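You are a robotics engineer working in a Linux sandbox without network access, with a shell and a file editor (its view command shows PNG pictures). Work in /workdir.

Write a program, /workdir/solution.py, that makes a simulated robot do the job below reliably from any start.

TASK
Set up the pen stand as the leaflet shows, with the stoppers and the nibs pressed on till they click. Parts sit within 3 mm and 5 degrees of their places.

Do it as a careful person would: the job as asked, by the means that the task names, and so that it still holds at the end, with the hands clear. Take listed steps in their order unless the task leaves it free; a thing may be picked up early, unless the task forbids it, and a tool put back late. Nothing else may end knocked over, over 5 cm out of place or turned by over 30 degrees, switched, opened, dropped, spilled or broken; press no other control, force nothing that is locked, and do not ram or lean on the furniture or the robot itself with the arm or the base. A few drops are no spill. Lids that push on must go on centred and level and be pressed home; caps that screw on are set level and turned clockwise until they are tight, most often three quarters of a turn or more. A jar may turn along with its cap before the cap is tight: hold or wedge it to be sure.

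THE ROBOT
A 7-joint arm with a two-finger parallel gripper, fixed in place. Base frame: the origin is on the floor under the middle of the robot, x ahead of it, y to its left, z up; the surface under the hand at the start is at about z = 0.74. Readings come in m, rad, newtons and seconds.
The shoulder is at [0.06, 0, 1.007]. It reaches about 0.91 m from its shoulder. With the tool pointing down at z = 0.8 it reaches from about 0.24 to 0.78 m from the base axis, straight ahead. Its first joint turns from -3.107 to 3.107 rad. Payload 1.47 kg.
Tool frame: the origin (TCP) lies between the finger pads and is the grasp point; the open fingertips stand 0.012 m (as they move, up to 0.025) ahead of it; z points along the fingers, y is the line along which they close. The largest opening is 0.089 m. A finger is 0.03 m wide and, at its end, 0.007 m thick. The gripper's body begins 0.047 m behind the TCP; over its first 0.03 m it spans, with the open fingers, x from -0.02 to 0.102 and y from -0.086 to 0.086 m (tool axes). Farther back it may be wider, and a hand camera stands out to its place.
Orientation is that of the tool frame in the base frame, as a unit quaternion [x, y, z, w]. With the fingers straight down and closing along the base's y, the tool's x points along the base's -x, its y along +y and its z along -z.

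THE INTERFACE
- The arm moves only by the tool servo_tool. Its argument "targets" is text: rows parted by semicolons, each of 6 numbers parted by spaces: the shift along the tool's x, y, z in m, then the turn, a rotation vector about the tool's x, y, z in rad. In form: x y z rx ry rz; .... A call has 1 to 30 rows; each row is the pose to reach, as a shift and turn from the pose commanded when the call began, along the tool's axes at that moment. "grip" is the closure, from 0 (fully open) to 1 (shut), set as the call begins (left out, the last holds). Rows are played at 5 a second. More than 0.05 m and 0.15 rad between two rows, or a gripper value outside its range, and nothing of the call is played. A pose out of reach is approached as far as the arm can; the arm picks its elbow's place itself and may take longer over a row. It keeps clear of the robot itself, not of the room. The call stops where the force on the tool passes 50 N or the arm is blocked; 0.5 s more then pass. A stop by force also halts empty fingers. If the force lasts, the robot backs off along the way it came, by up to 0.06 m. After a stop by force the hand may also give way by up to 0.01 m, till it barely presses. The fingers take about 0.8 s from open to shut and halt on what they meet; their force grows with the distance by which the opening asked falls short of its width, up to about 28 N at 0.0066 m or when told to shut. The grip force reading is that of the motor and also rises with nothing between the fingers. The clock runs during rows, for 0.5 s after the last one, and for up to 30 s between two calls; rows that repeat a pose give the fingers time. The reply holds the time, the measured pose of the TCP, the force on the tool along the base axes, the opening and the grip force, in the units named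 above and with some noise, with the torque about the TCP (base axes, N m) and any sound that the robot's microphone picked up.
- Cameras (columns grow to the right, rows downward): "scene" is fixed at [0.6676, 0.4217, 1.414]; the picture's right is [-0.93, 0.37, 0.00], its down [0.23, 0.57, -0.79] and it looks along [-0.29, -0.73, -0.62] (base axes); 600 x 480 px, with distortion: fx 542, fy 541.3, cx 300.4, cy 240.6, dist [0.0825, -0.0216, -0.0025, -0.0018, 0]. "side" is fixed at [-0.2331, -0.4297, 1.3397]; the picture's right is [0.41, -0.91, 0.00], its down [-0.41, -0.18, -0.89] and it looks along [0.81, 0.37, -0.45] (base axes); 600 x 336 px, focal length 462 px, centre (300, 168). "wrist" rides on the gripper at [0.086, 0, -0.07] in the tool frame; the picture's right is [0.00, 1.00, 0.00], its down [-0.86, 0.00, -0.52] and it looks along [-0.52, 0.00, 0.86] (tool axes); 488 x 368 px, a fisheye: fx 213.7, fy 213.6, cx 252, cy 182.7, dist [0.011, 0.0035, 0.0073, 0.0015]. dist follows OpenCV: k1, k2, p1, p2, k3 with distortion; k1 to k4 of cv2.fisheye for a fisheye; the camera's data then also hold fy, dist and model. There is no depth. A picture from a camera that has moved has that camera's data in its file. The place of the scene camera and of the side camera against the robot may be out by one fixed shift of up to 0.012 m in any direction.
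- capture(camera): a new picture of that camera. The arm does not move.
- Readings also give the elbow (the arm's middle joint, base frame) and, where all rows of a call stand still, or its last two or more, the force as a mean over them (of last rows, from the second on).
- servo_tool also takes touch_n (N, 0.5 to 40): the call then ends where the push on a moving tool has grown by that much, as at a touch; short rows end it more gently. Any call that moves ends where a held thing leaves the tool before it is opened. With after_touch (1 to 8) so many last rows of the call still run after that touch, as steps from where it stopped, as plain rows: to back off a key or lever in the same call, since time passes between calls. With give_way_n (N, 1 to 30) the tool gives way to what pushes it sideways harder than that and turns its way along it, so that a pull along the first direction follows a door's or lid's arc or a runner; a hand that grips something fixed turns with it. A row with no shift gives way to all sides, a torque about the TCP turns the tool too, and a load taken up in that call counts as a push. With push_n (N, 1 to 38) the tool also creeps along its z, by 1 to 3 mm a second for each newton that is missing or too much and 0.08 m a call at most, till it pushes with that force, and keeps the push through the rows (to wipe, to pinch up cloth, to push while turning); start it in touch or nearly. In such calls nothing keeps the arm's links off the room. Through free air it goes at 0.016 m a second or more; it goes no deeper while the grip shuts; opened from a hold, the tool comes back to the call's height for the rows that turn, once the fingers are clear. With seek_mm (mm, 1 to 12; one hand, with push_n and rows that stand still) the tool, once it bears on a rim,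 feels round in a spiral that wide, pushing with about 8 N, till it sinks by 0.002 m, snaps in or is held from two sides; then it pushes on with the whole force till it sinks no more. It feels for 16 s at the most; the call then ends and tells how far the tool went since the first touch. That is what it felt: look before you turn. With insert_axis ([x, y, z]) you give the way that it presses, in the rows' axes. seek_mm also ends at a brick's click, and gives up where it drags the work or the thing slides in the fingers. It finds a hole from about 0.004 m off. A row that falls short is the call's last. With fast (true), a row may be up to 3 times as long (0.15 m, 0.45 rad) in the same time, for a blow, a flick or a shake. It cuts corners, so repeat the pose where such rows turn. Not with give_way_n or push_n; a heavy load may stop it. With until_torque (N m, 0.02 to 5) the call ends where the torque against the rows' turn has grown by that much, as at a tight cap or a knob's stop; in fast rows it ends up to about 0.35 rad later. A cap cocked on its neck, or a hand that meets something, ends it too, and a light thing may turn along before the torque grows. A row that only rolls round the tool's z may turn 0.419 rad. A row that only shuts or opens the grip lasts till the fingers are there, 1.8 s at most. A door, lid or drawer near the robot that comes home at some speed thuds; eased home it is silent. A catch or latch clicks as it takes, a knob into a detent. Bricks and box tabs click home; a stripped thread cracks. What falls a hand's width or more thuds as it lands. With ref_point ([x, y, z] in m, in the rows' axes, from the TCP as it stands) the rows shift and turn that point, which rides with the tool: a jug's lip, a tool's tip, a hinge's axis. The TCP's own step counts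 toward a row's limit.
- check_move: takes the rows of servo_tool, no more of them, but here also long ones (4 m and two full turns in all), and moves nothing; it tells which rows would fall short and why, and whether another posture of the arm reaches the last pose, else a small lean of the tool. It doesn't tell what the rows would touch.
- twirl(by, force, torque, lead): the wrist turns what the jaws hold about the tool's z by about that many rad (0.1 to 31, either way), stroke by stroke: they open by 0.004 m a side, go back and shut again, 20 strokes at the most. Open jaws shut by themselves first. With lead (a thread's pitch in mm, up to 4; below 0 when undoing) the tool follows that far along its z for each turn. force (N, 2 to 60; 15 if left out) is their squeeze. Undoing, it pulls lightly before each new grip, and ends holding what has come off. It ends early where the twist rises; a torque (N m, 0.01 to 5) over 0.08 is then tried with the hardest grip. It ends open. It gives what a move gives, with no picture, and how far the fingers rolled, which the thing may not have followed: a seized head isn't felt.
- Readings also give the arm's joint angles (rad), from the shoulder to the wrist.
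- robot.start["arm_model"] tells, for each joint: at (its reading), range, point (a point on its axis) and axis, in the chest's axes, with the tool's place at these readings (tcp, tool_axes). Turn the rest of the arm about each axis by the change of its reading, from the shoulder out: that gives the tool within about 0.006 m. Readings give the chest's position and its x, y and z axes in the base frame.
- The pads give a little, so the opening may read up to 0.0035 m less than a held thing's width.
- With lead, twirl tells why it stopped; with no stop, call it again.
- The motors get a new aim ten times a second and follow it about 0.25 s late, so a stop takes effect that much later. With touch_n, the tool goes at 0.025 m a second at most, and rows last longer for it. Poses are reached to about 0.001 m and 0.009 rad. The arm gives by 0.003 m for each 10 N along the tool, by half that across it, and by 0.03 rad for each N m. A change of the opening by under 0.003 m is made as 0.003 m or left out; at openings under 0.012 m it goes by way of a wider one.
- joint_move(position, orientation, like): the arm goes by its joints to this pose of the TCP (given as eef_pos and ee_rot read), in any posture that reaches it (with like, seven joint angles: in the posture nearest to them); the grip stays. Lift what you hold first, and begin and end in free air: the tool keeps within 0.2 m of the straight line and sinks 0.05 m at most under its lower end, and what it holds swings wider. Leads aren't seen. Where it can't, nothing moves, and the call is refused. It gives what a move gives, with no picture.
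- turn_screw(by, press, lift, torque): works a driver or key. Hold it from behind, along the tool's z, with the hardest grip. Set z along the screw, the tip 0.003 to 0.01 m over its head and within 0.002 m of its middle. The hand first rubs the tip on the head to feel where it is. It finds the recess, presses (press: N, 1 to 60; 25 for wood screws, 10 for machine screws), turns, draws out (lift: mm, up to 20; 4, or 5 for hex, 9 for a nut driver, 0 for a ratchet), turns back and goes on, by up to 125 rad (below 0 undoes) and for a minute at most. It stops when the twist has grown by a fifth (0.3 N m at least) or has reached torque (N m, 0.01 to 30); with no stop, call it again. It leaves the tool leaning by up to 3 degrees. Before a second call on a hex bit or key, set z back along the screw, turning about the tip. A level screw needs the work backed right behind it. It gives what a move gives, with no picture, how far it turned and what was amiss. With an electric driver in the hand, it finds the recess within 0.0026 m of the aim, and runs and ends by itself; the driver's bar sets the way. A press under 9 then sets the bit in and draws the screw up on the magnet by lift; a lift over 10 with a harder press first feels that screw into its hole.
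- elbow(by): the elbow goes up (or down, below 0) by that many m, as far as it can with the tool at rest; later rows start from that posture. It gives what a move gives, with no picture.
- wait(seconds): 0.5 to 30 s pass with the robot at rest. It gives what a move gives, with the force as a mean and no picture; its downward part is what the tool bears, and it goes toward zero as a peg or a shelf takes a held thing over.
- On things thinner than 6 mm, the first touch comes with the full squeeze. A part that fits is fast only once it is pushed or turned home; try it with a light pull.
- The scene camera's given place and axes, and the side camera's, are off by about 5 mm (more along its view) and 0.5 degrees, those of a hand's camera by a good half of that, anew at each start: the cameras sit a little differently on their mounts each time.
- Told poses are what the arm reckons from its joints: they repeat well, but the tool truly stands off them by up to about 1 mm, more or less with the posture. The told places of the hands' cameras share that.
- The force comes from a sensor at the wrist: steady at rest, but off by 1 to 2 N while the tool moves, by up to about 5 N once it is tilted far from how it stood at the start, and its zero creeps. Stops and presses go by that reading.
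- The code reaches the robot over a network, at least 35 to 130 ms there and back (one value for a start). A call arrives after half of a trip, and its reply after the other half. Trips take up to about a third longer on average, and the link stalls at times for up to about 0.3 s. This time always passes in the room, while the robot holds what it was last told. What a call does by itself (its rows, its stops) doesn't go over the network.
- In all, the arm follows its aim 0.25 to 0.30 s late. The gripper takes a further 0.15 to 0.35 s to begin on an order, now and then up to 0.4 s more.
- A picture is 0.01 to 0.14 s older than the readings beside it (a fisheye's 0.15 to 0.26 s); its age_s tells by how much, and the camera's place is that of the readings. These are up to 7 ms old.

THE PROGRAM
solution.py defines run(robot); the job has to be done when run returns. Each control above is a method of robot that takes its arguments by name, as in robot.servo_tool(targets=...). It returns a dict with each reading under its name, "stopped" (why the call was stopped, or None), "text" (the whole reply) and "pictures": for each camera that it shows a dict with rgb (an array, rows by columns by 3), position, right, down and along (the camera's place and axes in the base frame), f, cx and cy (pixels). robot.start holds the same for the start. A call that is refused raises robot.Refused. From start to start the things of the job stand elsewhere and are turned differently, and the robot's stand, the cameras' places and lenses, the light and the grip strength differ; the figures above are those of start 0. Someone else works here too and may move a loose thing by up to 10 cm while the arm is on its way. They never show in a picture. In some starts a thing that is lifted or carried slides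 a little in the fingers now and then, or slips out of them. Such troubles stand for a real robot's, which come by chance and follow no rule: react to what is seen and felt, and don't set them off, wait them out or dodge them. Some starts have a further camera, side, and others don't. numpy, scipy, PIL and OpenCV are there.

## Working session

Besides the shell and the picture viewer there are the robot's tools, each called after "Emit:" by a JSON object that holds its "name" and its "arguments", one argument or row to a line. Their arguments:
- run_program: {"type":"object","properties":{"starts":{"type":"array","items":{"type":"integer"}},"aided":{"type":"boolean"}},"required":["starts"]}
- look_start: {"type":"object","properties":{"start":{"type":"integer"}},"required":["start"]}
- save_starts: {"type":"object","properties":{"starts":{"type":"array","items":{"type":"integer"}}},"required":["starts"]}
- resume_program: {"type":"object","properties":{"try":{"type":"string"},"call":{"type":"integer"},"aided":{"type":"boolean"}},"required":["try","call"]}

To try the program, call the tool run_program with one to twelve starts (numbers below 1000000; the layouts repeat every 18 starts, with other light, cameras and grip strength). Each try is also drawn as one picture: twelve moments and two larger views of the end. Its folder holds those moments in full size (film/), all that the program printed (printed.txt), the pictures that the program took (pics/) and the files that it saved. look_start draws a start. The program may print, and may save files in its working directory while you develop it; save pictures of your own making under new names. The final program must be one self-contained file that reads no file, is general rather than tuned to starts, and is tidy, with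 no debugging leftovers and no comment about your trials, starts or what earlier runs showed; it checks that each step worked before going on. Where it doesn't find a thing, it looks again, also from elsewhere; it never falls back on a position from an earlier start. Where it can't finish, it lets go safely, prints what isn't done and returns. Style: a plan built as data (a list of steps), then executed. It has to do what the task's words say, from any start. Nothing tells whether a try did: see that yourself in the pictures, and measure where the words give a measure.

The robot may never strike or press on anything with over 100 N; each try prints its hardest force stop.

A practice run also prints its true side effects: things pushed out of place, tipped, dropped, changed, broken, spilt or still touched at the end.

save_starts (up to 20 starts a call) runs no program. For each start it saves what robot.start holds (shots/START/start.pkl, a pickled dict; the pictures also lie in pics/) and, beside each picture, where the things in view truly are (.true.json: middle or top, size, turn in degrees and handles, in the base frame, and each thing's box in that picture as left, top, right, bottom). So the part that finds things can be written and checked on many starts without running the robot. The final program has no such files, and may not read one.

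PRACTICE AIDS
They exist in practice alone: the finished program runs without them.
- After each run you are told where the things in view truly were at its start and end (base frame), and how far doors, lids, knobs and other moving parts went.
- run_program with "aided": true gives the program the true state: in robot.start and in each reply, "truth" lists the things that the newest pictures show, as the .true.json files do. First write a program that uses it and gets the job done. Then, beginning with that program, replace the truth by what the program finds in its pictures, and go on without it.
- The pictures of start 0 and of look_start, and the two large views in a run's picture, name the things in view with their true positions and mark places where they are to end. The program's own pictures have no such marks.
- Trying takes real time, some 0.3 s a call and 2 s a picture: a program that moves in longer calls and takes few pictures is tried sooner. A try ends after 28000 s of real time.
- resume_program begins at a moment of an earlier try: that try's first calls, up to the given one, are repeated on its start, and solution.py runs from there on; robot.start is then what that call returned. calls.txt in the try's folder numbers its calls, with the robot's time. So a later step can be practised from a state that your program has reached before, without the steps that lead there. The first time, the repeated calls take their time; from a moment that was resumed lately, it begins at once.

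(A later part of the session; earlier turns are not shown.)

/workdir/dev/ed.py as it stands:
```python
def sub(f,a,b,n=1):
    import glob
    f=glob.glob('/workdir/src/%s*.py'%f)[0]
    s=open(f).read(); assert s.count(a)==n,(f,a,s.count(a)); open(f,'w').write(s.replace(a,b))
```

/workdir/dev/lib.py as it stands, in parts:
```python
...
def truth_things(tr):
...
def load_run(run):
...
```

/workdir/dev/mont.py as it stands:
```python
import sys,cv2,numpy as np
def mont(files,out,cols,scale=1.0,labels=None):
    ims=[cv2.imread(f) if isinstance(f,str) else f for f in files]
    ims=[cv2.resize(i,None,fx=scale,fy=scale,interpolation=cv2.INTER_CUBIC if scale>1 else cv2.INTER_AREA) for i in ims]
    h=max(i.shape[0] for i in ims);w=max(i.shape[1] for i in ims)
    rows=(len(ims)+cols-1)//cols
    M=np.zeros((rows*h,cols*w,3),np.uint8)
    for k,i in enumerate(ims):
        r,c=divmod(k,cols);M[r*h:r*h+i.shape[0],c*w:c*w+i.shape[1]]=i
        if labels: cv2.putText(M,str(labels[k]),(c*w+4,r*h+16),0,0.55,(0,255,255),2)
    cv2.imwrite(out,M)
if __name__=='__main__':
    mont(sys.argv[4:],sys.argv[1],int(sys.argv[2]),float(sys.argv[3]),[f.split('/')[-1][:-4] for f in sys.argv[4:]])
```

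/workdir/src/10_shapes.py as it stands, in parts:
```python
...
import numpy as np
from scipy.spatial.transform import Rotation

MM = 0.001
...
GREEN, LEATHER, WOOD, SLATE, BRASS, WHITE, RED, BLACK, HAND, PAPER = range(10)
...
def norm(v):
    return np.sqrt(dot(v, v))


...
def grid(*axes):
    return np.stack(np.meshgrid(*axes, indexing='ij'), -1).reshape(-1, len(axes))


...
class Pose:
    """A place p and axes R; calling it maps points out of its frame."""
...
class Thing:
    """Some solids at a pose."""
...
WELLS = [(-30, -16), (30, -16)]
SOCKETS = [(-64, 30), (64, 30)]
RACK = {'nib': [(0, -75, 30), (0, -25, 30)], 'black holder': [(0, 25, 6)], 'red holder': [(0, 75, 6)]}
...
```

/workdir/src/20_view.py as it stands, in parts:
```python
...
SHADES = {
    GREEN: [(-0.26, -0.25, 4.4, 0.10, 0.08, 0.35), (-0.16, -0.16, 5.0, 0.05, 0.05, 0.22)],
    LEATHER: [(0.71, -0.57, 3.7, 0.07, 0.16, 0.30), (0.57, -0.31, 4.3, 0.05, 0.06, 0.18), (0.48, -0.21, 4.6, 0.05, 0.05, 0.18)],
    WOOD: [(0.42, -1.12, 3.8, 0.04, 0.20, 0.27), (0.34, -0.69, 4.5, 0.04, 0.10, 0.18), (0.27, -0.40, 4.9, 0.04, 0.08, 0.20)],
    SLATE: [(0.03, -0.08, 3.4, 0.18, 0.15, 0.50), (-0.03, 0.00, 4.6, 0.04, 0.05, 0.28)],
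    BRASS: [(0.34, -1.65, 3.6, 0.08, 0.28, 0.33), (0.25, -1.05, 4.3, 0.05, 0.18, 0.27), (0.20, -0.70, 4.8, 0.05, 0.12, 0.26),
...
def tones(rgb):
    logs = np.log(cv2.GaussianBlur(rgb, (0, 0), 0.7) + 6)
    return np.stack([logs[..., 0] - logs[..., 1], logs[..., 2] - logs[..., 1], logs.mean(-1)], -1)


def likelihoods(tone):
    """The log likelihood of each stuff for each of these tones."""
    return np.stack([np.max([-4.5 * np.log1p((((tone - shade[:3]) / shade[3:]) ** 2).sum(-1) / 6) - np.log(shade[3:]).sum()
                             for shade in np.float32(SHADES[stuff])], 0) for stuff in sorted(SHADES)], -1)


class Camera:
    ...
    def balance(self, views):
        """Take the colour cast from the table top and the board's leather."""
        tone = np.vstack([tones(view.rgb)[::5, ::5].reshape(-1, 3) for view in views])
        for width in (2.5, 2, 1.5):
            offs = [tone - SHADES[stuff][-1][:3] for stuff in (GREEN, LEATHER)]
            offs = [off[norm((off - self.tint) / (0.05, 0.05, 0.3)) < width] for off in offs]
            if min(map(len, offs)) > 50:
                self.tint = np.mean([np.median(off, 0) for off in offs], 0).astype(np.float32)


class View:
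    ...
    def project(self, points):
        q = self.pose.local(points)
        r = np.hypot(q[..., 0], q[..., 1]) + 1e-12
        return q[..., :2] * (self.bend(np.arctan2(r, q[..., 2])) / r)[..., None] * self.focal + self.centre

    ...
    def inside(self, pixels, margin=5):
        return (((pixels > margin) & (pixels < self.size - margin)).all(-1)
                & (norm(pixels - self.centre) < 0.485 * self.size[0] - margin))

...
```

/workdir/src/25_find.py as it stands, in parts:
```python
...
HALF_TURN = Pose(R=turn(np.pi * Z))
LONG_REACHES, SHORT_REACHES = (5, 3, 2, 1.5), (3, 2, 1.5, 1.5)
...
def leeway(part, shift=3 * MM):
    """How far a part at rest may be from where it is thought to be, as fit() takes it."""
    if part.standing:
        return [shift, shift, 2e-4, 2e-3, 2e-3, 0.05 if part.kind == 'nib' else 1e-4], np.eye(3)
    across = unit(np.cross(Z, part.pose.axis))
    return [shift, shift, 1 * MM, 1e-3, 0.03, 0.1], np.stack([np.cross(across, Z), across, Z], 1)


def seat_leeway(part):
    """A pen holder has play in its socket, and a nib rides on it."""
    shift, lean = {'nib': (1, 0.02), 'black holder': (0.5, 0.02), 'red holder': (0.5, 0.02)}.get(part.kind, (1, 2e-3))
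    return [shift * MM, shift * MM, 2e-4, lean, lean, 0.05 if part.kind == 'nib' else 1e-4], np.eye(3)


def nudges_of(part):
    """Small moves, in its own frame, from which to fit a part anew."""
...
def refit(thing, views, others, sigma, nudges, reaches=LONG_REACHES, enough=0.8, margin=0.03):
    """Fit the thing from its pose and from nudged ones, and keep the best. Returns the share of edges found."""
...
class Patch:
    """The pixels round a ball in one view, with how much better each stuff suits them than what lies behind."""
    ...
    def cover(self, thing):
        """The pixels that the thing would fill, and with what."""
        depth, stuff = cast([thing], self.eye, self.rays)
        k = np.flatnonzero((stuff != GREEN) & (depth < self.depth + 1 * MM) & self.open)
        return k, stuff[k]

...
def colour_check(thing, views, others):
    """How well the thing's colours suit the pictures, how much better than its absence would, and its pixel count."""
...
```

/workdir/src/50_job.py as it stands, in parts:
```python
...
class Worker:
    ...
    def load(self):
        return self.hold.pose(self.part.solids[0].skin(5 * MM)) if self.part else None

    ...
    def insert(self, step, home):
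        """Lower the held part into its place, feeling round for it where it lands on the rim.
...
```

```bash
cd /workdir && cat dev/around.sh dev/tr.sh; for s in 84 85; do echo "=== $s"; dev/around.sh 020_start$s 1 30 170; done
```

```text
#!/bin/bash
# lines before the k-th trouble
dev/tr.sh $1 ${4:-150} > /tmp/tr.txt; n=$(grep -n '^> recover' /tmp/tr.txt | sed -n "${2}p" | cut -d: -f1); sed -n "$((n>$3?n-$3:1)),${n}p" /tmp/tr.txt | grep -vE '^  +! '
#!/bin/bash
# compact trace
grep -vE '^ *(colour|hold|> (check_surr|inspect_|release|seat_held|advance))|capture' runs/$1/trace.txt | cut -c1-${2:-150}
=== 84
  #24 t84 r1 grip=0.397 (494.7 387.6 964.7) lean0 j(-0.3 0.1 1.2 2.6) F(-0.5 0.4 0.0) gap54.0 gf0  
  #25 t92 r30  (592.9 347.7 940.9) lean0 j(-0.1 0.0 1.3 -0.1) F(0.0 0.3 0.1) gap54.0 gf0  
  #26 t95 r6  (640.6 377.4 834.5) lean0 j(-0.1 0.1 1.2 -0.1) F(-0.3 0.1 0.0) gap54.0 gf0  
  refit 0.74 moved(0.1 -0.2 0.1) inkwell@(640.8 376.5 766.4) t0.0 h0 [err(-0.2 -0.5 0.4) t0 y-96]
  confirm 0.62 
  #28 t96 r3  (640.6 376.5 816.2) lean0 j(-0.1 0.1 1.2 -0.1) F(-0.3 0.2 -0.2) gap54.0 gf0  
  #29 t98 r7 touch_n=4 (640.7 376.4 790.3) lean0 j(-0.1 0.1 1.1 -0.1) F(-0.4 0.0 0.0) gap54.0 gf0  
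  #30 t100 r1 grip=1 (640.3 376.7 790.6) lean0 j(-0.1 0.1 1.1 -0.1) F(-0.3 0.3 0.0) gap41.3 gf28  
  #31 t102 r6  (640.6 376.6 835.0) lean0 j(-0.1 0.1 1.2 -0.1) F(-0.4 0.2 -0.3) gap41.3 gf28  
   refit 0.76 moved(0.1 -0.1 0.6) inkwell@(640.9 376.7 811.4) t0.2 h0 [err(-0.1 -0.3 0.4) t0 y-96]
  > line_up left inkwell (627.3 245.0 799.9)t180 cpu131
   #33 t105 r8  (627.3 244.7 845.5) lean0 j(-0.2 0.1 1.0 -0.1) F(-0.3 0.5 -0.7) gap41.3 gf27  
    refit 0.74 moved(0.0 0.0 0.2) inkwell@(627.6 244.7 822.1) t0.1 h-10 [err(0.6 -0.3 1.1) t0 y-106]
    refit 0.73 moved(0.1 -0.5 0.0) base@(638.4 212.1 752.8) t0.0 h-100
   #35 t107 r5 touch_n=5 (627.4 244.7 825.9) lean0 j(-0.1 0.1 0.9 -0.1) F(-0.1 0.5 -0.5) gap41.3 gf28  
    refit 0.77 moved(0.1 -0.0 -0.3) inkwell@(627.8 244.7 802.2) t0.1 h-10 [err(-0.2 -0.3 0.2) t0 y-106]
   = (627.1 244.4 799.9)t180
  > insert left inkwell (627.1 244.4 799.9)t180 cpu138
   #37 t108 r2  (627.3 243.9 825.9) lean0 j(-0.1 0.1 0.9 -0.1) F(0.0 0.2 -0.4) gap41.3 gf28  
   #38 t110 r2  (627.2 244.6 825.7) lean0 j(-0.1 0.1 0.9 -0.1) F(-0.2 0.1 -0.7) gap41.3 gf28  
   #39 t112 r12 touch_n=5 (627.5 244.9 800.4) lean0 j(-0.1 0.1 0.9 -0.1) F(-0.3 0.0 0.6) gap41.3 gf28 stopped in row 11: the force on the tool changed by as much as was a
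   #40 t114 r1 grip=0.397 (627.2 244.1 800.8) lean0 j(-0.1 0.1 0.9 -0.1) F(-0.3 0.3 -0.2) gap53.3 gf0  
   #41 t116 r6  (627.0 244.0 845.4) lean0 j(-0.1 0.1 1.0 -0.1) F(-0.3 0.2 -0.3) gap53.3 gf0  
   = inkwell@(627.9 244.9 776.7) t0.1 h-10 [err(-0.1 -0.1 -25.3) t0 y-106]
  > check_seated left inkwell inkwell@(627.9 244.9 776.7) t0.1 h-10 [err(-0.1 -0.1 -25.3) t0 y-106] cpu146
   refit 0.80 moved(-0.1 -0.3 0.0) inkwell@(627.5 244.0 776.3) t0.0 h-10 [err(-0.5 0.0 0.3) t0 y-106]
   confirm 0.21 
 !  the left inkwell is not seen in its place
> recover  cpu147
=== 85
    refit 0.79 moved(-0.6 -0.2 0.0) base@(492.8 218.9 752.7) t0.0 h-82
   #23 t58 r5 touch_n=5 (472.9 246.2 826.9) lean1 j(0.1 -0.1 0.7 0.0) F(0.2 0.1 -0.4) gap41.5 gf29  
    refit 0.88 moved(-0.0 0.1 0.0) inkwell@(473.1 246.3 802.4) t0.4 h-12 [err(-0.9 1.3 -0.6) t0 y-2]
   = (472.8 246.3 800.7)t180
  > insert left inkwell (472.8 246.3 800.7)t180 cpu74
   #25 t59 r2  (472.9 246.2 826.9) lean1 j(0.1 -0.1 0.7 0.0) F(0.1 0.0 -0.5) gap41.5 gf28  
   #26 t62 r12 touch_n=5 (472.7 246.9 800.7) lean0 j(0.1 -0.1 0.6 0.0) F(-0.3 -0.3 0.6) gap41.5 gf28 stopped in row 11: the force on the tool changed by as much as was as
   #27 t63 r1 grip=0.397 (472.7 246.9 800.7) lean0 j(0.1 -0.1 0.6 0.0) F(0.3 0.0 -0.1) gap54.0 gf0  
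   #28 t65 r6  (472.4 246.5 845.6) lean0 j(0.1 -0.0 0.8 -0.0) F(0.2 0.3 -0.1) gap54.0 gf0  
   = inkwell@(472.7 247.1 776.2) t0.3 h-12 [err(-1.3 2.1 -26.8) t0 y-2]
  > check_seated left inkwell inkwell@(472.7 247.1 776.2) t0.3 h-12 [err(-1.3 2.1 -26.8) t0 y-2] cpu80
   refit 0.92 moved(-0.1 0.5 0.0) inkwell@(472.8 246.9 776.3) t0.0 h-12 [err(-1.2 0.9 0.3) t0 y-2]
   confirm 0.79 
 > choose right inkwell cpu82
  = inkwell@(346.9 354.8 766.2) t0.0 h0 [err(-1.1 0.8 0.2) t0 y104] T(cost 1.0 pick (346.9 354.8 790.6)t180 place (481.0 186.9 800.6)t180 goal (481.0 186.9 759.7)t0 w41.6
 > take inkwell@(346.9 354.8 766.2) t0.0 h0 [err(-1.1 0.8 0.2) t0 y104] T(cost 1.0 pick (346.9 354.8 790.6)t180 place (481.0 186.9 800.6)t180 goal (481.0 186.9 759.7)t0 w
  #30 t67 r1 grip=0.397 (472.4 246.5 845.5) lean0 j(0.1 -0.0 0.8 -0.0) F(0.2 0.2 -0.1) gap54.0 gf0  
  #31 t69 r9  (346.9 354.9 836.2) lean0 j(0.3 -0.1 0.7 0.1) F(0.2 0.0 0.0) gap54.0 gf0  
  refit 0.85 moved(0.1 0.4 0.0) inkwell@(347.1 355.2 766.3) t0.0 h-0 [err(-0.9 1.2 0.3) t0 y104]
  confirm 0.84 
  #33 t71 r3  (347.4 355.0 815.8) lean0 j(0.3 -0.1 0.7 0.1) F(0.0 -0.1 0.0) gap54.0 gf0  
  #34 t73 r7 touch_n=4 (347.0 355.0 791.2) lean0 j(0.3 -0.1 0.6 0.1) F(0.1 0.1 -0.1) gap54.0 gf0  
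  #35 t75 r1 grip=1 (346.9 355.1 791.4) lean0 j(0.3 -0.1 0.6 0.1) F(-0.2 0.2 0.4) gap41.5 gf28  
  #36 t77 r6  (347.0 355.3 836.5) lean0 j(0.3 -0.1 0.7 0.1) F(0.3 0.0 -0.5) gap41.5 gf28  
   refit 0.81 moved(0.1 -0.1 0.3) inkwell@(347.3 355.2 811.6) t0.3 h0 [err(-0.7 1.2 -0.4) t1 y104]
  > line_up right inkwell (480.8 186.9 801.1)t180 cpu95
   #38 t79 r14  (339.2 254.2 844.9) lean0 j(0.2 0.0 0.7 -0.2) F(0.1 -0.1 -0.2) gap21.6 gf2 stopped in row 6: the held thing left the tool; the commanded pose is  
 !  the inkwell is no longer between the fingers
> recover  cpu97
```

```bash
cd /workdir && ls runs/020_start85 runs/020_start85/film; cat runs/020_start85/printed.txt | head -20; sed -n 1,200p runs/020_start85/trace.txt | grep -n -E "^ *(board|base|block|leaflet|inkwell|stopper|nib|black|red)" | head -30 | cut -c1-150; grep -E "#(38|39|40|41|42|43) " runs/020_start85/trace.txt | cut -c1-250; grep -n "" runs/020_start85/calls.txt | sed -n 36,42p | cut -c1-400
```

```text
runs/020_start85:
calls.txt
film
film.png
pics
printed.txt
shots.pkl
solution.py
trace.txt

runs/020_start85/film:
00_0s.png
01_28s.png
02_71s.png
03_101s.png
04_158s.png
05_244s.png
06_310s.png
07_444s.png
08_563s.png
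09_735s.png
10_1029s.png
11_1140s.png
Looking again: the inkwell is no longer between the fingers
Looking again: no inkwell is in sight
Looking again: no inkwell is in sight
Looking again: no inkwell is in sight
Looking again: no inkwell is in sight
Looking again: no inkwell is in sight
Looking again: no inkwell is in sight
Looking again: no inkwell is in sight
Looking again: no inkwell is in sight
Not done: right inkwell, right stopper
31: board@(458.8 214.3 745.0) t0.0 h98
32: base@(493.4 219.2 752.7) t0.0 h-82
33: block@(483.0 71.3 765.0) t0.0 h98 [err(0.0 1.3 -3.0) t0 y-83]
34: leaflet@(754.3 281.6 871.8) t0.0 h-87
35: nib@(408.6 60.7 799.0) t0.0 h-82 [err(0.6 -0.3 0.0) t0 y-83]
36: nib@(458.4 67.6 799.0) t0.0 h-82 [err(0.4 0.6 0.0) t0 y-83]
37: black holder@(507.9 74.6 820.4) t0.0 h-82 [err(-0.1 0.6 0.4) t0 y97]
38: red holder@(557.5 81.3 820.5) t0.0 h-82 [err(0.5 1.3 0.5) t0 y97]
39: inkwell@(346.9 354.8 766.2) t0.0 h0 [err(-1.1 0.8 0.2) t0 y104]
40: inkwell@(440.5 372.7 766.2) t0.0 h0 [err(-0.5 0.7 0.2) t0 y10]
41: stopper@(396.9 267.7 764.0) t0.0 h-0 [err(-1.1 0.7 -0.0) t0 y-142]
42: stopper@(290.4 191.7 751.5) t115.0 h180 [err(-0.6 -0.3 -0.5) t113 y103]
181: board@(458.6 214.1 744.9) t0.0 h98
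182: base@(493.2 218.9 753.0) t0.0 h-82
183: block@(482.5 71.2 765.0) t0.0 h98 [err(-0.5 1.2 -3.0) t0 y-83]
184: leaflet@(759.4 270.6 871.8) t0.0 h-87
185: inkwell@(473.1 247.0 776.4) t0.0 h-82 [err(-0.9 1.0 0.4) t0 y-2]
186: nib@(407.9 61.5 799.1) t0.0 h-82 [err(-0.1 0.5 0.1) t0 y-83]
187: nib@(457.6 68.0 799.0) t0.0 h-82 [err(-0.4 1.0 0.0) t0 y-83]
188: black holder@(507.2 74.6 820.5) t0.0 h-82 [err(-0.8 0.6 0.5) t0 y97]
189: red holder@(556.6 81.2 820.5) t0.0 h-82 [err(-0.4 1.2 0.5) t0 y97]
190: stopper@(397.0 267.7 764.0) t0.0 h-0 [err(-1.0 0.7 0.0) t0 y-142]
191: stopper@(290.6 192.1 752.1) t114.4 h179 [err(-0.4 0.1 0.1) t113 y103]
   #38 t79 r14  (339.2 254.2 844.9) lean0 j(0.2 0.0 0.7 -0.2) F(0.1 -0.1 -0.2) gap21.6 gf2 stopped in row 6: the held thing left the tool; the commanded pose is  
 #39 t80 r6  (339.1 254.1 890.5) lean0 j(0.2 0.1 0.8 -0.2) F(0.2 0.3 -0.1) gap0.0 gf20  ['heard: crash']
 #40 t87 r30  (450.9 99.3 1069.3) lean0 j(-0.3 -0.1 1.4 -2.6) F(0.0 0.3 0.0) gap0.0 gf20  
 #41 t88 r2  (449.6 99.5 1068.9) lean0 j(-0.3 -0.1 1.4 -2.6) F(0.1 0.0 -0.1) gap0.0 gf20  
 #42 capture
 #43 t90 r1 grip=0 (449.7 99.5 1069.0) lean0 j(-0.3 -0.1 1.4 -2.6) F(0.0 -0.1 -0.3) gap88.8 gf0  
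36:36 76.8 s servo_tool
37:37 76.9 s capture
38:38 78.6 s servo_tool
39:39 80.5 s servo_tool
40:40 87.1 s servo_tool
41:41 88.2 s servo_tool
42:42 88.2 s capture
```

View /workdir/runs/020_start85/film.png

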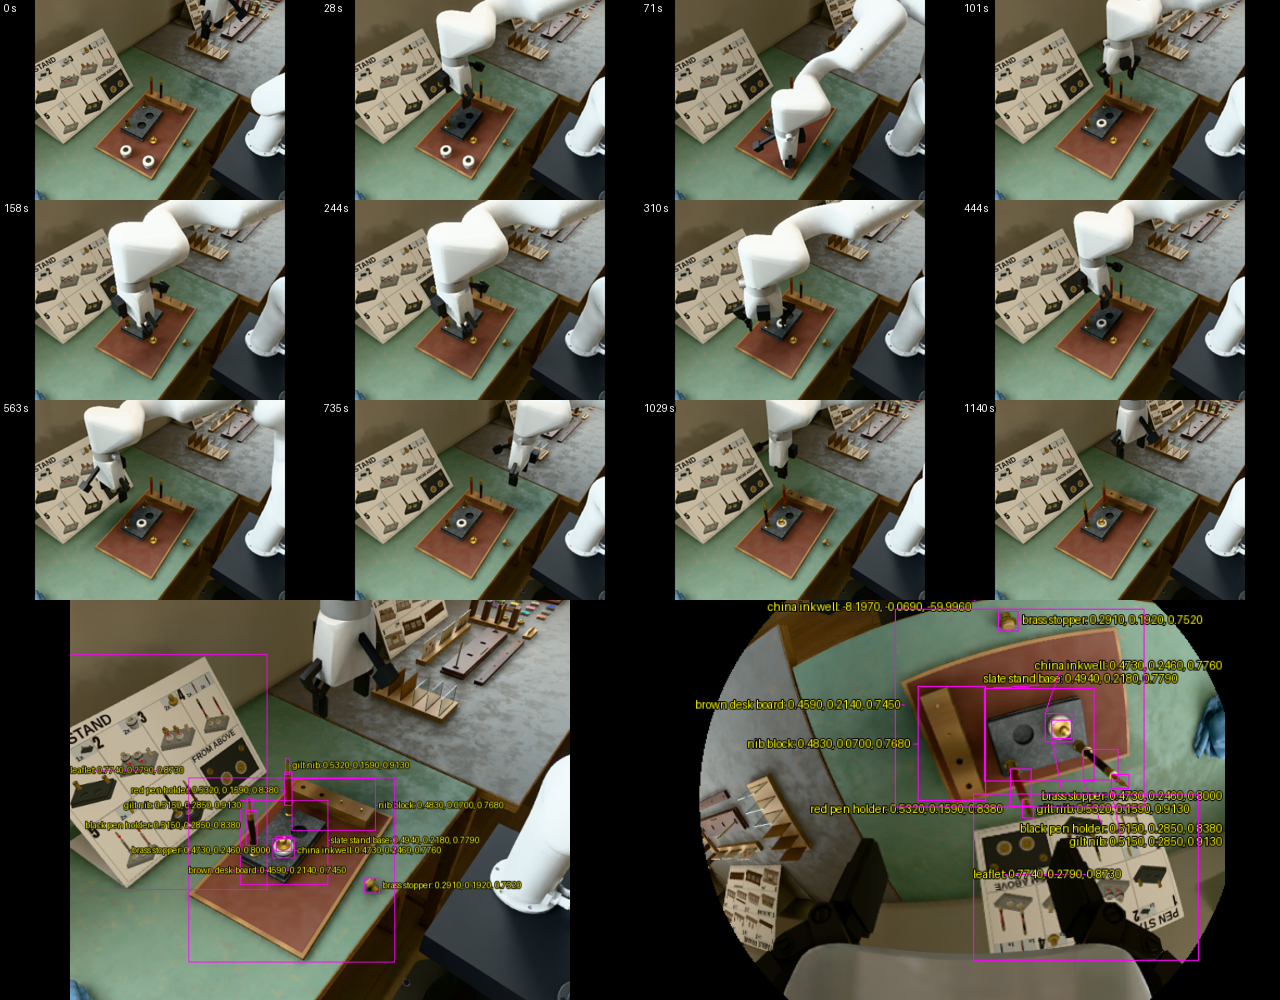

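```bash
cd /workdir && cat dev/g5.py; cat > dev/k1.py <<'E'
from lib import *
ims=[]
for run,n in (('020_start84',42),('020_start84',None),('020_start79',None),('020_start81',None)):
    V=load_run(run)
    n=n or V.log[2]['n']
    v=V[n]
    logs=likelihoods(tones(v.rgb)-V.cam.tint)
    pal=np.array([(0,160,0),(30,60,140),(80,160,220),(70,70,70),(0,255,255),(255,255,255),(0,0,255),(0,0,0),(120,0,120),(255,200,150)],np.uint8)
    print(run,n,V.cam.tint)
    ims.append(np.vstack([v.rgb[...,::-1].astype(np.uint8),pal[logs.argmax(-1)]]))
cv2.imwrite('/tmp/a.png',np.hstack(ims))
E
python3 dev/k1.py; grep -A6 "> check_seated left inkwell" runs/020_start84/trace.txt | head -8 | cut -c1-150
```

```text
from lib import *
import re
rows={}
for run in sorted(glob.glob('runs/01[7-9]_*')):
    L=open(run+'/trace.txt').read().splitlines(); V=load_run(run[5:])
    for i,l in enumerate(L):
        m=re.search(r'> check_seated (\w+ \w+) ',l)
        if not m or '60' in run: continue
        n=int(re.search(r'#(\d+)',L[i+1]).group(1)); v=V[n]; T=[t for t in truth_things(v.truth) if t.truth['tilt']<3]
        for t in T:
            if t.kind=='base': t.pose=Pose([*t.pose.p[:2],.75],t.pose.R)
            if t.kind=='block': t.pose=Pose([*t.pose.p[:2],.75],t.pose.R)
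        name=m.group(1); kind=name if 'holder' in name else name.split()[1]; tool=v.hand.pose
        def near(k):
            c=[t for t in T if k in t.kind and norm((t.middle-tool.p)[:2])<.015]; return c[0] if c else None
        def score(tag,part,others):
            e=refit(part,[v],others,seat_leeway(part),(),SHORT_REACHES); s,c,_=colour_check(part,[v],others); rows.setdefault(tag,[]).append((e,s,c,e*s**.5*np.clip(1+2*c,0,1)))
        t=near(kind.split()[-1])
        if t:
            if 'holder' in kind: t.pose=Pose([*t.pose.p[:2],.774],t.pose.R)
            score(kind.split()[-1]+' present',t,[o for o in T if o is not t])
        if 'holder' in kind and t: score('nib absent',Thing('nib',t.pose.shifted(.1206*Z)),T)
        if kind=='nib' and not t and near('holder'): h=near('holder'); score('nib absent',Thing('nib',Pose([*h.pose.p[:2],.8946],tool.R@np.diag([1,-1,-1]) if tool.tilt>3 else np.eye(3))),T)
        if kind=='inkwell' and t: score('stopper absent',Thing('stopper',t.pose.shifted(.026*Z)),T); t.pose=t.pose.shifted(-.008*Z); score('inkwell high',t,[o for o in T if o is not t])
        if kind=='stopper' and t: t.pose=t.pose.shifted(-.006*Z); score('stopper high',t,[o for o in T if o is not t and o is not near('inkwell')])
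for k,v in rows.items():
    v=np.array(v); print(k,len(v),'min',v.min(0).round(2),'med',np.median(v,0).round(2),'max',v.max(0).round(2))
020_start84 42 [0. 0. 0.]
020_start84 8 [0. 0. 0.]
020_start79 9 [-0.0581  0.0738  0.1227]
020_start81 10 [-0.042   0.0626  0.0654]
  > check_seated left inkwell inkwell@(627.9 244.9 776.7) t0.1 h-10 [err(-0.1 -0.1 -25.3) t0 y-106] cpu146
   #42 capture
   refit 0.80 moved(-0.1 -0.3 0.0) inkwell@(627.5 244.0 776.3) t0.0 h-10 [err(-0.5 0.0 0.3) t0 y-106]
   colour inkwell 0.65 -0.34 2451
   confirm 0.21 
   !  the left inkwell is not seen in its place
  !  the left inkwell is not seen in its place
```

View /tmp/a.png

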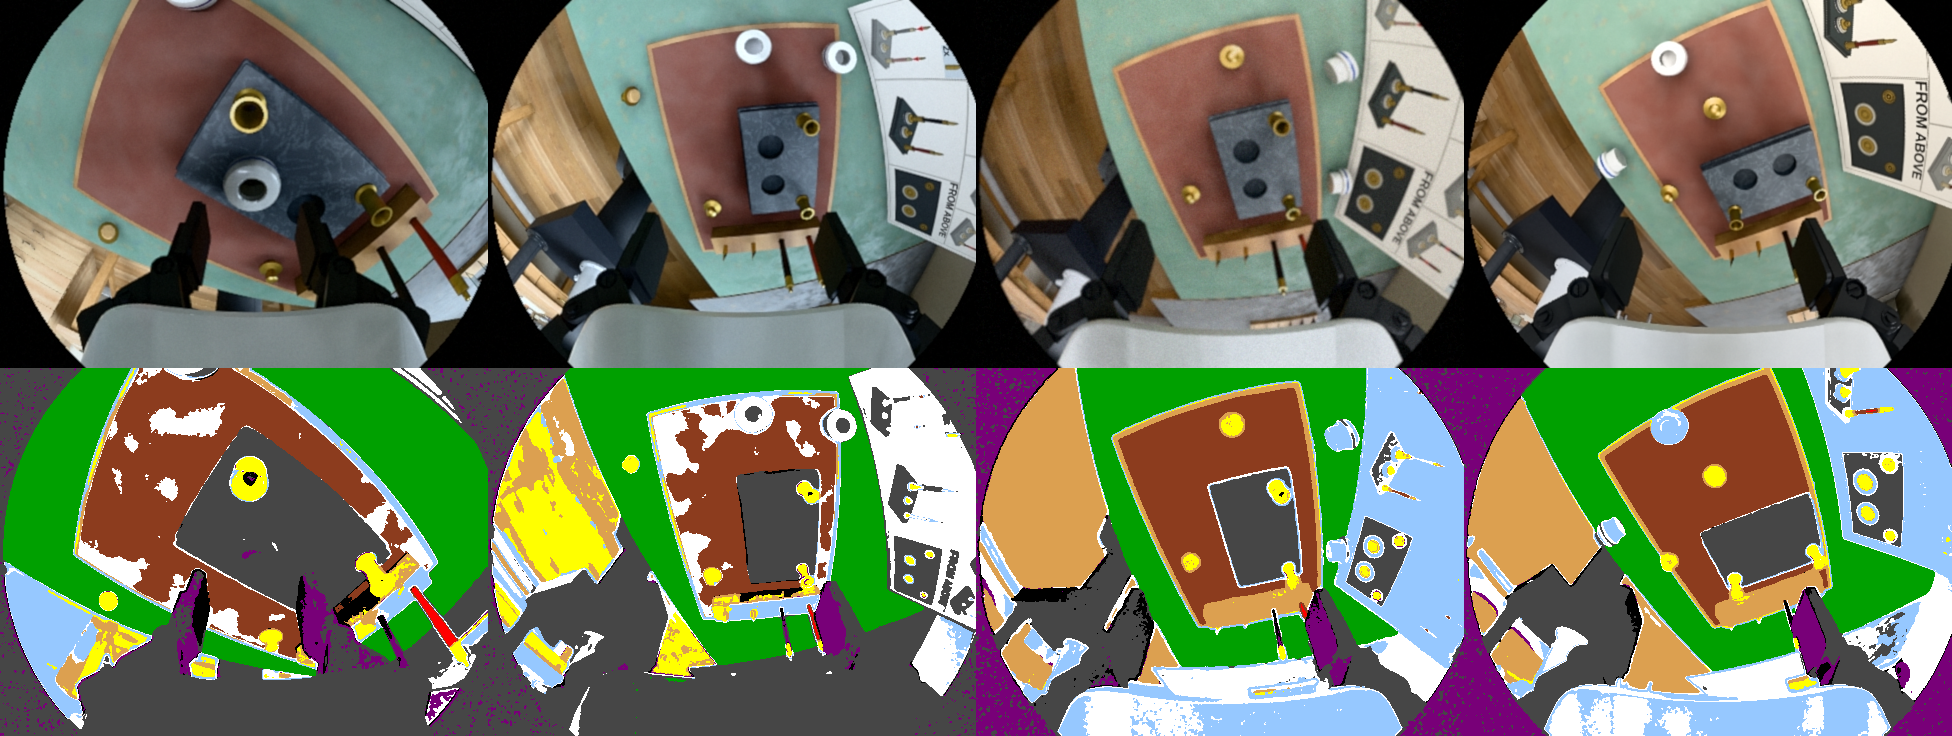

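```bash
cd /workdir && ls runs | tr '\n' ' '; cat > dev/k2.py <<'E'
from lib import *
from scipy.ndimage import gaussian_filter
def balance(views):
    tone = np.vstack([tones(view.rgb)[::4, ::4].reshape(-1, 3) for view in views])
    bins = [np.linspace(-0.31, 0.31, 32)]*2 + [np.linspace(-0.85, 0.85, 18)]
    counts = [gaussian_filter(np.histogramdd(tone - SHADES[s][-1][:3], bins)[0], 1.5) for s in (GREEN, LEATHER)]
    peak = np.unravel_index((counts[0]*counts[1]).argmax(), counts[0].shape)
    tint = np.array([(b[k]+b[k+1])/2 for b,k in zip(bins,peak)])
    t0=tint
    for width in (2.5, 2, 1.5):
        offs = [tone - SHADES[stuff][-1][:3] for stuff in (GREEN, LEATHER)]
        offs = [off[norm((off - tint) / (0.05, 0.05, 0.3)) < width] for off in offs]
        m=[np.median(off, 0) for off in offs]
        tint = np.mean(m, 0)
    return t0,tint,m[0]-m[1],[len(o) for o in offs]
for run in sorted(glob.glob('runs/*/shots.pkl')):
    V=load_run(run.split('/')[1]); 
    print(run.split('/')[1],V.cam.tint.round(2),*[np.round(x,2) for x in balance([V[V.log[0]['n']]])], balance([V[c['n']] for c in V.log[:5]])[1].round(2))
E
python3 dev/k2.py
```

```text
002_start16 003_start13 004_start13 005_start5 006_start0 006_start1 006_start2 006_start3 006_start4 006_start5 006_start6 006_start7 006_start8 007_start3 008_start3 009_start3 010_start3 011_start3 012_start3 013_start3 014_start27 014_start28 014_start29 014_start30 014_start31 014_start32 014_start33 014_start34 014_start35 015_start3 016_start3 017_start0 017_start3 018_start23 018_start26 018_start45 018_start47 018_start49 018_start51 019_start55 019_start56 019_start58 019_start60 019_start61 019_start65 019_start70 019_start71 020_start73 020_start74 020_start78 020_start79 020_start80 020_start81 020_start84 020_start85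 020_start86 020_start87 015_start3 [ 0.01 -0.09 -0.08] [ 0.02 -0.08 -0.1 ] [ 0.01 -0.09 -0.08] [-0.02  0.04 -0.03] [2600  346] [ 0.02 -0.09 -0.08]
017_start0 [-0.01 -0.01  0.07] [-0.02  0.    0.1 ] [-0.02 -0.01  0.09] [ 0.03  0.02 -0.  ] [1521  244] [-0.01 -0.03 -0.02]
017_start3 [ 0.02 -0.09 -0.18] [ 0.02 -0.08 -0.1 ] [ 0.02 -0.09 -0.08] [-0.02  0.04 -0.02] [2582  342] [ 0.02 -0.09 -0.09]
018_start23 [-0.01  0.03 -0.16] [-0.02  0.04 -0.1 ] [-0.01  0.03 -0.17] [-0.04 -0.    0.04] [2060  339] [-0.02  0.03 -0.18]
018_start26 [-0.09  0.06  0.06] [-0.08  0.06  0.1 ] [-0.09  0.06 -0.  ] [ 0.03 -0.03 -0.13] [1759  331] [-0.08  0.04 -0.11]
018_start45 [ 0.   -0.02  0.03] [ 0.   -0.02 -0.  ] [ 0.   -0.02 -0.  ] [ 0.01 -0.   -0.04] [2124  441] [ 0.   -0.02 -0.03]
018_start47 [ 0.01 -0.03  0.01] [ 0.   -0.04 -0.  ] [ 0.01 -0.03  0.03] [ 0.01  0.02 -0.03] [1723  475] [ 0.01 -0.04 -0.04]
018_start49 [-0.02  0.    0.05] [-0.02  0.    0.1 ] [-0.02  0.    0.05] [ 0.01 -0.01 -0.1 ] [2535  534] [-0.02 -0.   -0.05]
018_start51 [-0.06  0.08  0.05] [-0.06  0.08 -0.  ] [-0.06  0.08  0.03] [ 0.02 -0.01 -0.07] [2106  414] [-0.05  0.07  0.01]
019_start55 [-0.08  0.05  0.05] [-0.08  0.04  0.1 ] [-0.08  0.05  0.09] [ 0.03 -0.02 -0.13] [1675  369] [-0.08  0.04 -0.05]
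019_start56 [-0.06  0.08  0.05] [-0.06  0.08 -0.  ] [-0.06  0.08 -0.03] [ 0.03 -0.02 -0.11] [2020  383] [-0.05  0.07 -0.05]
019_start58 [0.03 0.01 0.13] [ 0.04  0.   -0.  ] [0.03 0.01 0.07] [ 0.03 -0.01 -0.01] [2096  421] [0.03 0.   0.01]
019_start60 [ 0.03 -0.06 -0.08] [ 0.02 -0.02  0.1 ] [ 0.01 -0.02  0.11] [ 0.04  0.01 -0.05] [1645  410] [ 0.02 -0.04  0.05]
019_start61 [ 0.01 -0.01  0.  ] [ 0.  0. -0.] [ 0.01 -0.01 -0.  ] [ 0.02  0.01 -0.12] [1399  284] [ 0.02 -0.02  0.03]
019_start65 [-0.05  0.08  0.41] [-0.04  0.08  0.4 ] [-0.05  0.08  0.4 ] [ 0.04 -0.04 -0.15] [2211  636] [-0.05  0.08  0.39]
019_start70 [-0.07  0.06  0.  ] [-0.08  0.06 -0.  ] [-0.07  0.06 -0.  ] [-0.04  0.    0.05] [1869  305] [-0.07  0.05 -0.07]
019_start71 [ 0.04  0.02 -0.04] [ 0.04  0.02 -0.  ] [ 0.04  0.02 -0.01] [ 0.02 -0.02 -0.06] [2048  461] [ 0.05  0.01 -0.06]
020_start73 [-0.05  0.09 -0.01] [-0.06  0.1  -0.  ] [-0.05  0.09 -0.05] [-0.04 -0.01 -0.  ] [1516  301] [-0.05  0.08 -0.14]
020_start74 [-0.    0.03  0.02] [ 0.    0.04 -0.  ] [-0.    0.03  0.  ] [ 0.02 -0.02 -0.03] [1958  353] [ 0.    0.03 -0.  ]
020_start78 [-0.06  0.08 -0.07] [-0.04  0.08 -0.  ] [-0.06  0.08 -0.04] [ 0.01 -0.03 -0.16] [1741  462] [-0.06  0.08 -0.07]
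020_start79 [-0.06  0.07  0.12] [-0.06  0.08  0.1 ] [-0.06  0.07  0.07] [ 0.03 -0.02 -0.11] [1797  349] [-0.05  0.06  0.06]
020_start80 [-0.08  0.05 -0.18] [-0.08  0.04 -0.1 ] [-0.08  0.05 -0.06] [ 0.03 -0.03 -0.15] [1902  363] [-0.08  0.04 -0.13]
020_start81 [-0.04  0.06  0.07] [-0.04  0.06  0.1 ] [-0.04  0.06  0.09] [ 0.03 -0.01 -0.04] [2093  481] [-0.04  0.05  0.06]
020_start84 [0. 0. 0.] [-0.12  0.14 -0.  ] [-0.12  0.14  0.01] [-0.01 -0.03  0.03] [1992  391] [-0.11  0.13 -0.  ]
020_start85 [-0.04 -0.01 -0.06] [-0.04  0.   -0.1 ] [-0.04 -0.02 -0.16] [-0.02  0.03  0.02] [1457  247] [-0.03 -0.02 -0.18]
020_start86 [-0.01 -0.01 -0.03] [-0.02 -0.02 -0.  ] [-0.01 -0.02 -0.02] [ 0.03  0.01 -0.07] [2180  411] [-0.01 -0.03 -0.08]
020_start87 [-0.04  0.06  0.14] [-0.04  0.04 -0.  ] [-0.04  0.06  0.07] [ 0.04 -0.03 -0.19] [1733  379] [-0.03  0.05  0.1 ]
```

```bash
cd /workdir && python3 - <<'E'
import sys; sys.path.insert(0,'dev')
from ed import sub
sub('20', '''        tone = np.vstack([tones(view.rgb)[::5, ::5].reshape(-1, 3) for view in views])
        for width in (2.5, 2, 1.5):
            offs = [tone - SHADES[stuff][-1][:3] for stuff in (GREEN, LEATHER)]
            offs = [off[norm((off - self.tint) / (0.05, 0.05, 0.3)) < width] for off in offs]
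            if min(map(len, offs)) > 50:
                self.tint = np.mean([np.median(off, 0) for off in offs], 0).astype(np.float32)
''', '''        tone = np.vstack([tones(view.rgb)[::4, ::4].reshape(-1, 3) for view in views])
        offs = [tone - SHADES[stuff][-1][:3] for stuff in (GREEN, LEATHER)]
        bins = [np.linspace(-0.31, 0.31, 32)] * 2 + [np.linspace(-0.85, 0.85, 18)]
        votes = np.prod([gaussian_filter(np.histogramdd(off, bins)[0], 1.5) for off in offs], 0)
        tint = [edges[k:k + 2].mean() for edges, k in zip(bins, np.unravel_index(votes.argmax(), votes.shape))]
        near = [off[norm((off - tint) / (0.05, 0.05, 0.3)) < 2] for off in offs]
        if min(map(len, near)) > 50:
            self.tint = np.mean([np.median(off, 0) for off in near], 0).astype(np.float32)
''')
sub('10','from scipy.spatial','from scipy.ndimage import gaussian_filter\nfrom scipy.spatial')
E
python3 - <<'E'
import pickle
D=pickle.load(open('/workdir/runs/020_start86/shots.pkl','rb'))
for t in D['log'][-1]['truth']: print(t)
print([(c['n'],c['tag']) for c in D['log']])
E
```

```text
{'name': 'slate stand base', 'centre': [0.598, 0.158, 0.779], 'size': [0.17, 0.11, 0.058], 'yaw': -90.0, 'tilt': 0, 'foot_top_z': [0.75, 0.808]}
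{'name': 'china inkwell', 'centre': [0.582, 0.188, 0.776], 'size': [0.042, 0.042, 0.033], 'yaw': -45.0, 'tilt': 0, 'foot_top_z': [0.76, 0.793]}
{'name': 'black pen holder', 'centre': [0.628, 0.222, 0.838], 'size': [0.012, 0.012, 0.129], 'yaw': 109.0, 'tilt': 0, 'foot_top_z': [0.774, 0.903]}
{'name': 'china inkwell', 'centre': [0.581, 0.128, 0.776], 'size': [0.042, 0.042, 0.033], 'yaw': 126.0, 'tilt': 0, 'foot_top_z': [0.76, 0.793]}
{'name': 'red pen holder', 'centre': [0.627, 0.094, 0.838], 'size': [0.012, 0.012, 0.129], 'yaw': 100.0, 'tilt': 0, 'foot_top_z': [0.774, 0.903]}
{'name': 'brass stopper', 'centre': [0.581, 0.128, 0.8], 'size': [0.029, 0.029, 0.028], 'yaw': 55.0, 'tilt': 0, 'foot_top_z': [0.786, 0.814]}
{'name': 'gilt nib', 'centre': [0.627, 0.094, 0.913], 'size': [0.008, 0.008, 0.038], 'yaw': -90.0, 'tilt': 0, 'foot_top_z': [0.894, 0.932]}
{'name': 'brass stopper', 'centre': [0.582, 0.188, 0.8], 'size': [0.029, 0.029, 0.028], 'yaw': -144.0, 'tilt': 0, 'foot_top_z': [0.786, 0.814]}
{'name': 'gilt nib', 'centre': [0.628, 0.222, 0.913], 'size': [0.008, 0.008, 0.038], 'yaw': -89.0, 'tilt': 0, 'foot_top_z': [0.894, 0.932]}
{'name': 'nib block', 'centre': [0.567, 0.014, 0.768], 'size': [0.044, 0.196, 0.037], 'yaw': -90.0, 'tilt': 0, 'foot_top_z': [0.75, 0.787]}
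{'name': 'brown desk board', 'centre': [0.563, 0.159, 0.745], 'size': [0.39, 0.26, 0.01], 'yaw': -90.0, 'tilt': 0, 'foot_top_z': [0.74, 0.75]}
[(3, 'survey'), (6, 'survey'), (8, 'survey'), (10, 'survey'), (13, 'survey'), (16, 'take'), (21, 'inspect_hold'), (23, 'inspect_hold'), (28, 'set_down'), (31, 'take'), (38, 'inspect_hold'), (41, 'inspect_hold'), (46, 'set_down'), (49, 'take'), (54, 'inspect_hold'), (57, 'inspect_hold'), (59, 'inspect_hold'), (64, 'check_seated'), (68, 'take'), (73, 'inspect_hold'), (76, 'inspect_hold'), (81, 'set_down'), (86, 'take'), (93, 'inspect_hold'), (96, 'inspect_hold'), (98, 'inspect_hold'), (103, 'check_seated'), (106, 'take'), (112, 'inspect_hold'), (115, 'inspect_hold'), (117, 'inspect_hold'), (134, 'check_seated'), (137, 'take'), (143, 'inspect_hold'), (145, 'inspect_hold'), (147, 'inspect_hold'), (165, 'check_seated'), (168, 'take'), (173, 'inspect_hold'), (175, 'inspect_hold'), (177, 'inspect_hold'), (182, 'check_seated'), (185, 'take'), (190, 'inspect_hold'), (192, 'inspect_hold'), (194, 'inspect_hold'), (199, 'check_seated'), (202, 'take'), (207, 'inspect_hold'), (209, 'inspect_hold'), (211, 'inspect_hold'), (227, 'check_seated'), (230, 'take'), (235, 'inspect_hold'), (237, 'inspect_hold'), (239, 'inspect_hold'), (255, 'check_seated'), (258, 'survey'), (261, 'survey'), (263, 'survey'), (265, 'survey'), (267, 'survey'), (271, 'finish')]
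```

```bash
cd /workdir && cat > dev/k3.py <<'E'
from lib import *
import itertools
def groups(V):
    out=[]
    for tag,g in itertools.groupby(V.log,key=lambda c:c['tag']):
        g=[c['n'] for c in g]
        if tag=='survey': out.append((tag,g[:5]))
        elif tag in('take','check_seated'): out.append((tag,g[:1]))
    return out
def standout(thing,views,others):
    tot=np.zeros(4)
    for view in views:
        if view.inside(view.project(thing.middle), -20):
            p=Patch(view,thing.middle,thing.radius*1.2,[t for t in others if t is not thing],60)
            k,_=p.cover(thing)
            if len(k)<3: continue
            m=np.zeros(p.width**2,np.uint8); m[k]=1; m=m.reshape(p.width,-1)
            px=np.clip(p.corner+grid(*[np.arange(p.width)*p.step]*2),0,view.size-1)
            im=view.rgb[px[:,1],px[:,0]].reshape(p.width,-1,3).astype(np.uint8)
            f=cv2.inpaint(im,cv2.dilate(m,np.ones((3,3)),iterations=2 if p.step==1 else 1),2,cv2.INPAINT_TELEA)
            d=norm((tones(f.astype(np.float32))-tones(im.astype(np.float32)))/(0.1,0.2,0.3)).ravel()[k]
            tot+=np.array([np.clip(d/2,0,1).sum(),np.clip(d/3,0,1).sum(),np.clip(d-.5,0,1).sum(),len(k)])*p.step**2
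    return tot[:3]/max(tot[3],1)
def job(run):
    rows=[]
    V=load_run(run); V.cam.balance([V[V.log[0]['n']]]); ns=0
    for tag,g in groups(V):
        ns+=tag=='survey'
        if tag=='survey' and (ns>2 and g!=groups(V)[-1][1] or len(g)<5): continue
        views=[V[n] for n in g]
        if views[0].truth is None: continue
        tr={(t['name'],tuple(np.round(t['centre'],2))):t for v in views for t in v.truth}
        T=[t for t in truth_things(tr.values())]
        lying=[t for t in T if t.truth['tilt']>3 and t.kind!='leaflet']; T=[t for t in T if t not in lying]
        for t in T:
            if t.kind in('base','block'): t.pose=Pose([*t.pose.p[:2],.75],t.pose.R)
        tool=views[0].hand.pose
        close=lambda p: tag=='survey' or norm((p-tool.p)[:2])<.02
        def score(name,part,others,seated):
            e=refit(part,views,others,seat_leeway(part) if seated else leeway(part),() if seated else nudges_of(part),SHORT_REACHES); s,c,n=colour_check(part,views,others)
            rows.append((tag=='survey',name,run,g[0],e,s,c,*standout(part,views,others),n))
        B=[t for t in T if t.kind=='base']; K=[t for t in T if t.kind=='block']
        if not B: continue
        seats=[]
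        for w in WELLS: seats+=[('inkwell',(*w,10),None),('stopper',(*w,36),'inkwell')]
        for s_,k in zip(SOCKETS,('black holder','red holder')): seats+=[(k,(*s_,24),None),('nib',(*s_,144.6),k)]
        at=lambda kind,p,tol=.004:[t for t in T if t.kind==kind and norm(t.pose.p-p)<tol]
        used=[]
        for kind,q,on in seats:
            p=B[0].pose(np.array(q)*MM); got=at(kind,p); used+=got
            if not close(p): continue
            if got: score(kind.split()[-1]+' seat +',got[0],[o for o in T if o is not got[0]],True)
            elif not on or any(t.kind==on and norm((t.pose.p-p)[:2])<.004 for t in T):
                if not at(kind,p,.02): score(kind.split()[-1]+' seat -',Thing(kind,Pose(p,B[0].pose.R)),T,True)
        for k in K:
            for flip in (0,1):
                for kind in RACK:
                    for q in RACK[kind]:
                        pose=k.pose@(HALF_TURN if flip else Pose())@Pose(np.array(q)*MM); got=at(kind,pose.p); used+=got
                        if not close(pose.p): continue
                        if got: score(kind.split()[-1]+' rack +',got[0],[o for o in T if o is not got[0]],False)
                        else:
                            other=[t for t in T if t.kind in RACK and norm((t.pose.p-pose.p)[:2])<.01]
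                            if tag=='survey' or not other: score(kind.split()[-1]+(' rack x' if other else ' rack -'),Thing(kind,pose),[o for o in T if o not in other],False)
        for t in T:
            if t.kind in('inkwell','stopper') and t not in used and close(t.pose.p): score(t.kind+' loose +',t,[o for o in T if o is not t],False)
    return rows
if __name__=='__main__':
    from multiprocessing import Pool
    runs=[r.split('/')[1] for r in sorted(glob.glob('runs/0[12]*/shots.pkl')) if '015' not in r]
    rows=sum(Pool(2).map(job,runs,1),[])
    pickle.dump(rows,open('/tmp/k3.pkl','wb'))
E
export OMP_NUM_THREADS=1 OPENBLAS_NUM_THREADS=1; time python3 dev/k3.py; cat > dev/k4.py <<'E'
import pickle,numpy as np
rows=pickle.load(open('/tmp/k3.pkl','rb'))
for key in sorted({r[:2] for r in rows}):
    v=np.array([r[4:10] for r in rows if r[:2]==key]); plus=key[1][-1]=='+'
    q=np.percentile(v,[0,5,50] if plus else [100,95,50],axis=0)
    print('multi ' if key[0] else 'single',key[1].ljust(16),'%3d'%len(v),' | '.join(' '.join('%5.2f'%x for x in c) for c in q.T[[0,1,2,3,5]]))
E
python3 dev/k4.py
```

```text
single holder rack +     48  0.75  0.78  0.85 |  0.59  0.67  0.94 | -0.20 -0.10  0.58 |  0.96  0.99  1.00 |  0.98  0.99  1.00
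single holder seat +     85  0.53  0.61  0.74 |  0.76  0.85  0.93 |  0.31  0.36  0.77 |  0.94  0.97  1.00 |  0.95  0.97  1.00
single inkwell loose +   52  0.68  0.70  0.82 |  0.80  0.82  0.88 |  0.62  0.66  0.84 |  0.97  0.99  1.00 |  0.99  1.00  1.00
single inkwell seat +   101  0.54  0.67  0.84 |  0.75  0.81  0.85 | -0.01  0.09  0.32 |  0.88  0.95  0.98 |  0.89  0.95  0.99
single nib rack +        38  0.48  0.58  0.77 |  0.63  0.65  0.77 | -0.13 -0.01  0.12 |  0.92  0.96  0.99 |  0.91  0.97  0.99
single nib seat +        35  0.52  0.56  0.73 |  0.63  0.66  0.79 | -0.01  0.03  0.26 |  0.96  0.97  0.99 |  0.96  0.97  0.99
single nib seat -        50  0.47  0.45  0.26 |  0.71  0.64  0.35 | -0.21 -0.30 -0.58 |  0.87  0.77  0.54 |  0.87  0.76  0.48
single stopper loose +   49  0.61  0.68  0.79 |  0.94  0.95  0.97 |  0.82  0.86  0.95 |  1.00  1.00  1.00 |  1.00  1.00  1.00
single stopper seat +    50  0.50  0.55  0.71 |  0.95  0.97  0.99 |  0.83  0.86  0.92 |  0.97  0.98  0.99 |  0.97  0.98  1.00
single stopper seat -    51  0.38  0.34  0.20 |  0.25  0.20  0.11 | -0.49 -0.52 -0.76 |  0.73  0.71  0.65 |  0.71  0.69  0.63
multi  holder rack +     79  0.57  0.65  0.86 |  0.75  0.78  0.86 |  0.28  0.32  0.64 |  0.98  0.98  0.99 |  0.98  0.99  1.00
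multi  holder rack -    100  0.30  0.28  0.20 |  0.17  0.14  0.07 | -0.72 -0.78 -0.89 |  0.45  0.42  0.34 |  0.40  0.36  0.28
multi  holder rack x     89  0.38  0.34  0.23 |  0.13  0.11  0.04 |  0.00 -0.81 -0.89 |  0.55  0.50  0.41 |  0.51  0.45  0.35
multi  holder seat +     53  0.54  0.59  0.78 |  0.80  0.82  0.90 |  0.26  0.38  0.63 |  0.94  0.98  0.99 |  0.94  0.98  0.99
multi  holder seat -     81  0.42  0.38  0.25 |  0.44  0.27  0.09 | -0.32 -0.66 -0.82 |  0.79  0.62  0.47 |  0.77  0.59  0.42
multi  inkwell loose +   38  0.25  0.53  0.80 |  0.49  0.70  0.86 | -0.01  0.42  0.77 |  0.63  0.85  0.95 |  0.61  0.86  0.97
multi  inkwell seat +    75  0.56  0.58  0.74 |  0.81  0.84  0.86 |  0.29  0.37  0.47 |  0.67  0.78  0.88 |  0.69  0.80  0.89
multi  inkwell seat -    59  0.49  0.48  0.34 |  0.69  0.61  0.48 | -0.31 -0.39 -0.52 |  0.62  0.55  0.48 |  0.58  0.51  0.43
multi  nib rack +        89  0.00  0.63  0.80 |  0.00  0.50  0.65 | -0.47 -0.41 -0.21 |  0.00  0.92  0.96 |  0.00  0.94  0.98
multi  nib rack -       101  0.77  0.47  0.36 |  0.74  0.56  0.43 | -0.18 -0.40 -0.49 |  1.00  0.59  0.47 |  1.00  0.56  0.40
multi  nib rack x        78  0.72  0.69  0.58 |  0.55  0.52  0.18 |  0.07  0.05 -0.01 |  1.00  1.00  1.00 |  1.00  1.00  1.00
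multi  nib seat +        36  0.52  0.53  0.72 |  0.76  0.82  0.93 |  0.08  0.19  0.31 |  0.92  0.93  0.98 |  0.92  0.94  0.99
multi  nib seat -        17  0.43  0.39  0.29 |  0.60  0.60  0.47 | -0.27 -0.30 -0.46 |  0.68  0.68  0.57 |  0.66  0.65  0.55
multi  stopper loose +   60  0.20  0.39  0.84 |  0.15  0.45  0.93 | -0.68 -0.11  0.91 |  0.58  0.78  1.00 |  0.54  0.78  1.00
multi  stopper seat +    58  0.56  0.59  0.81 |  0.96  0.97  0.99 |  0.77  0.80  0.85 |  0.89  0.91  0.96 |  0.90  0.93  0.98
multi  stopper seat -    17  0.41  0.40  0.29 |  0.14  0.14  0.11 | -0.55 -0.59 -0.73 |  0.87  0.84  0.68 |  0.87  0.84  0.65
real	4m12.382s
user	8m1.902s
sys	0m1.863s
```

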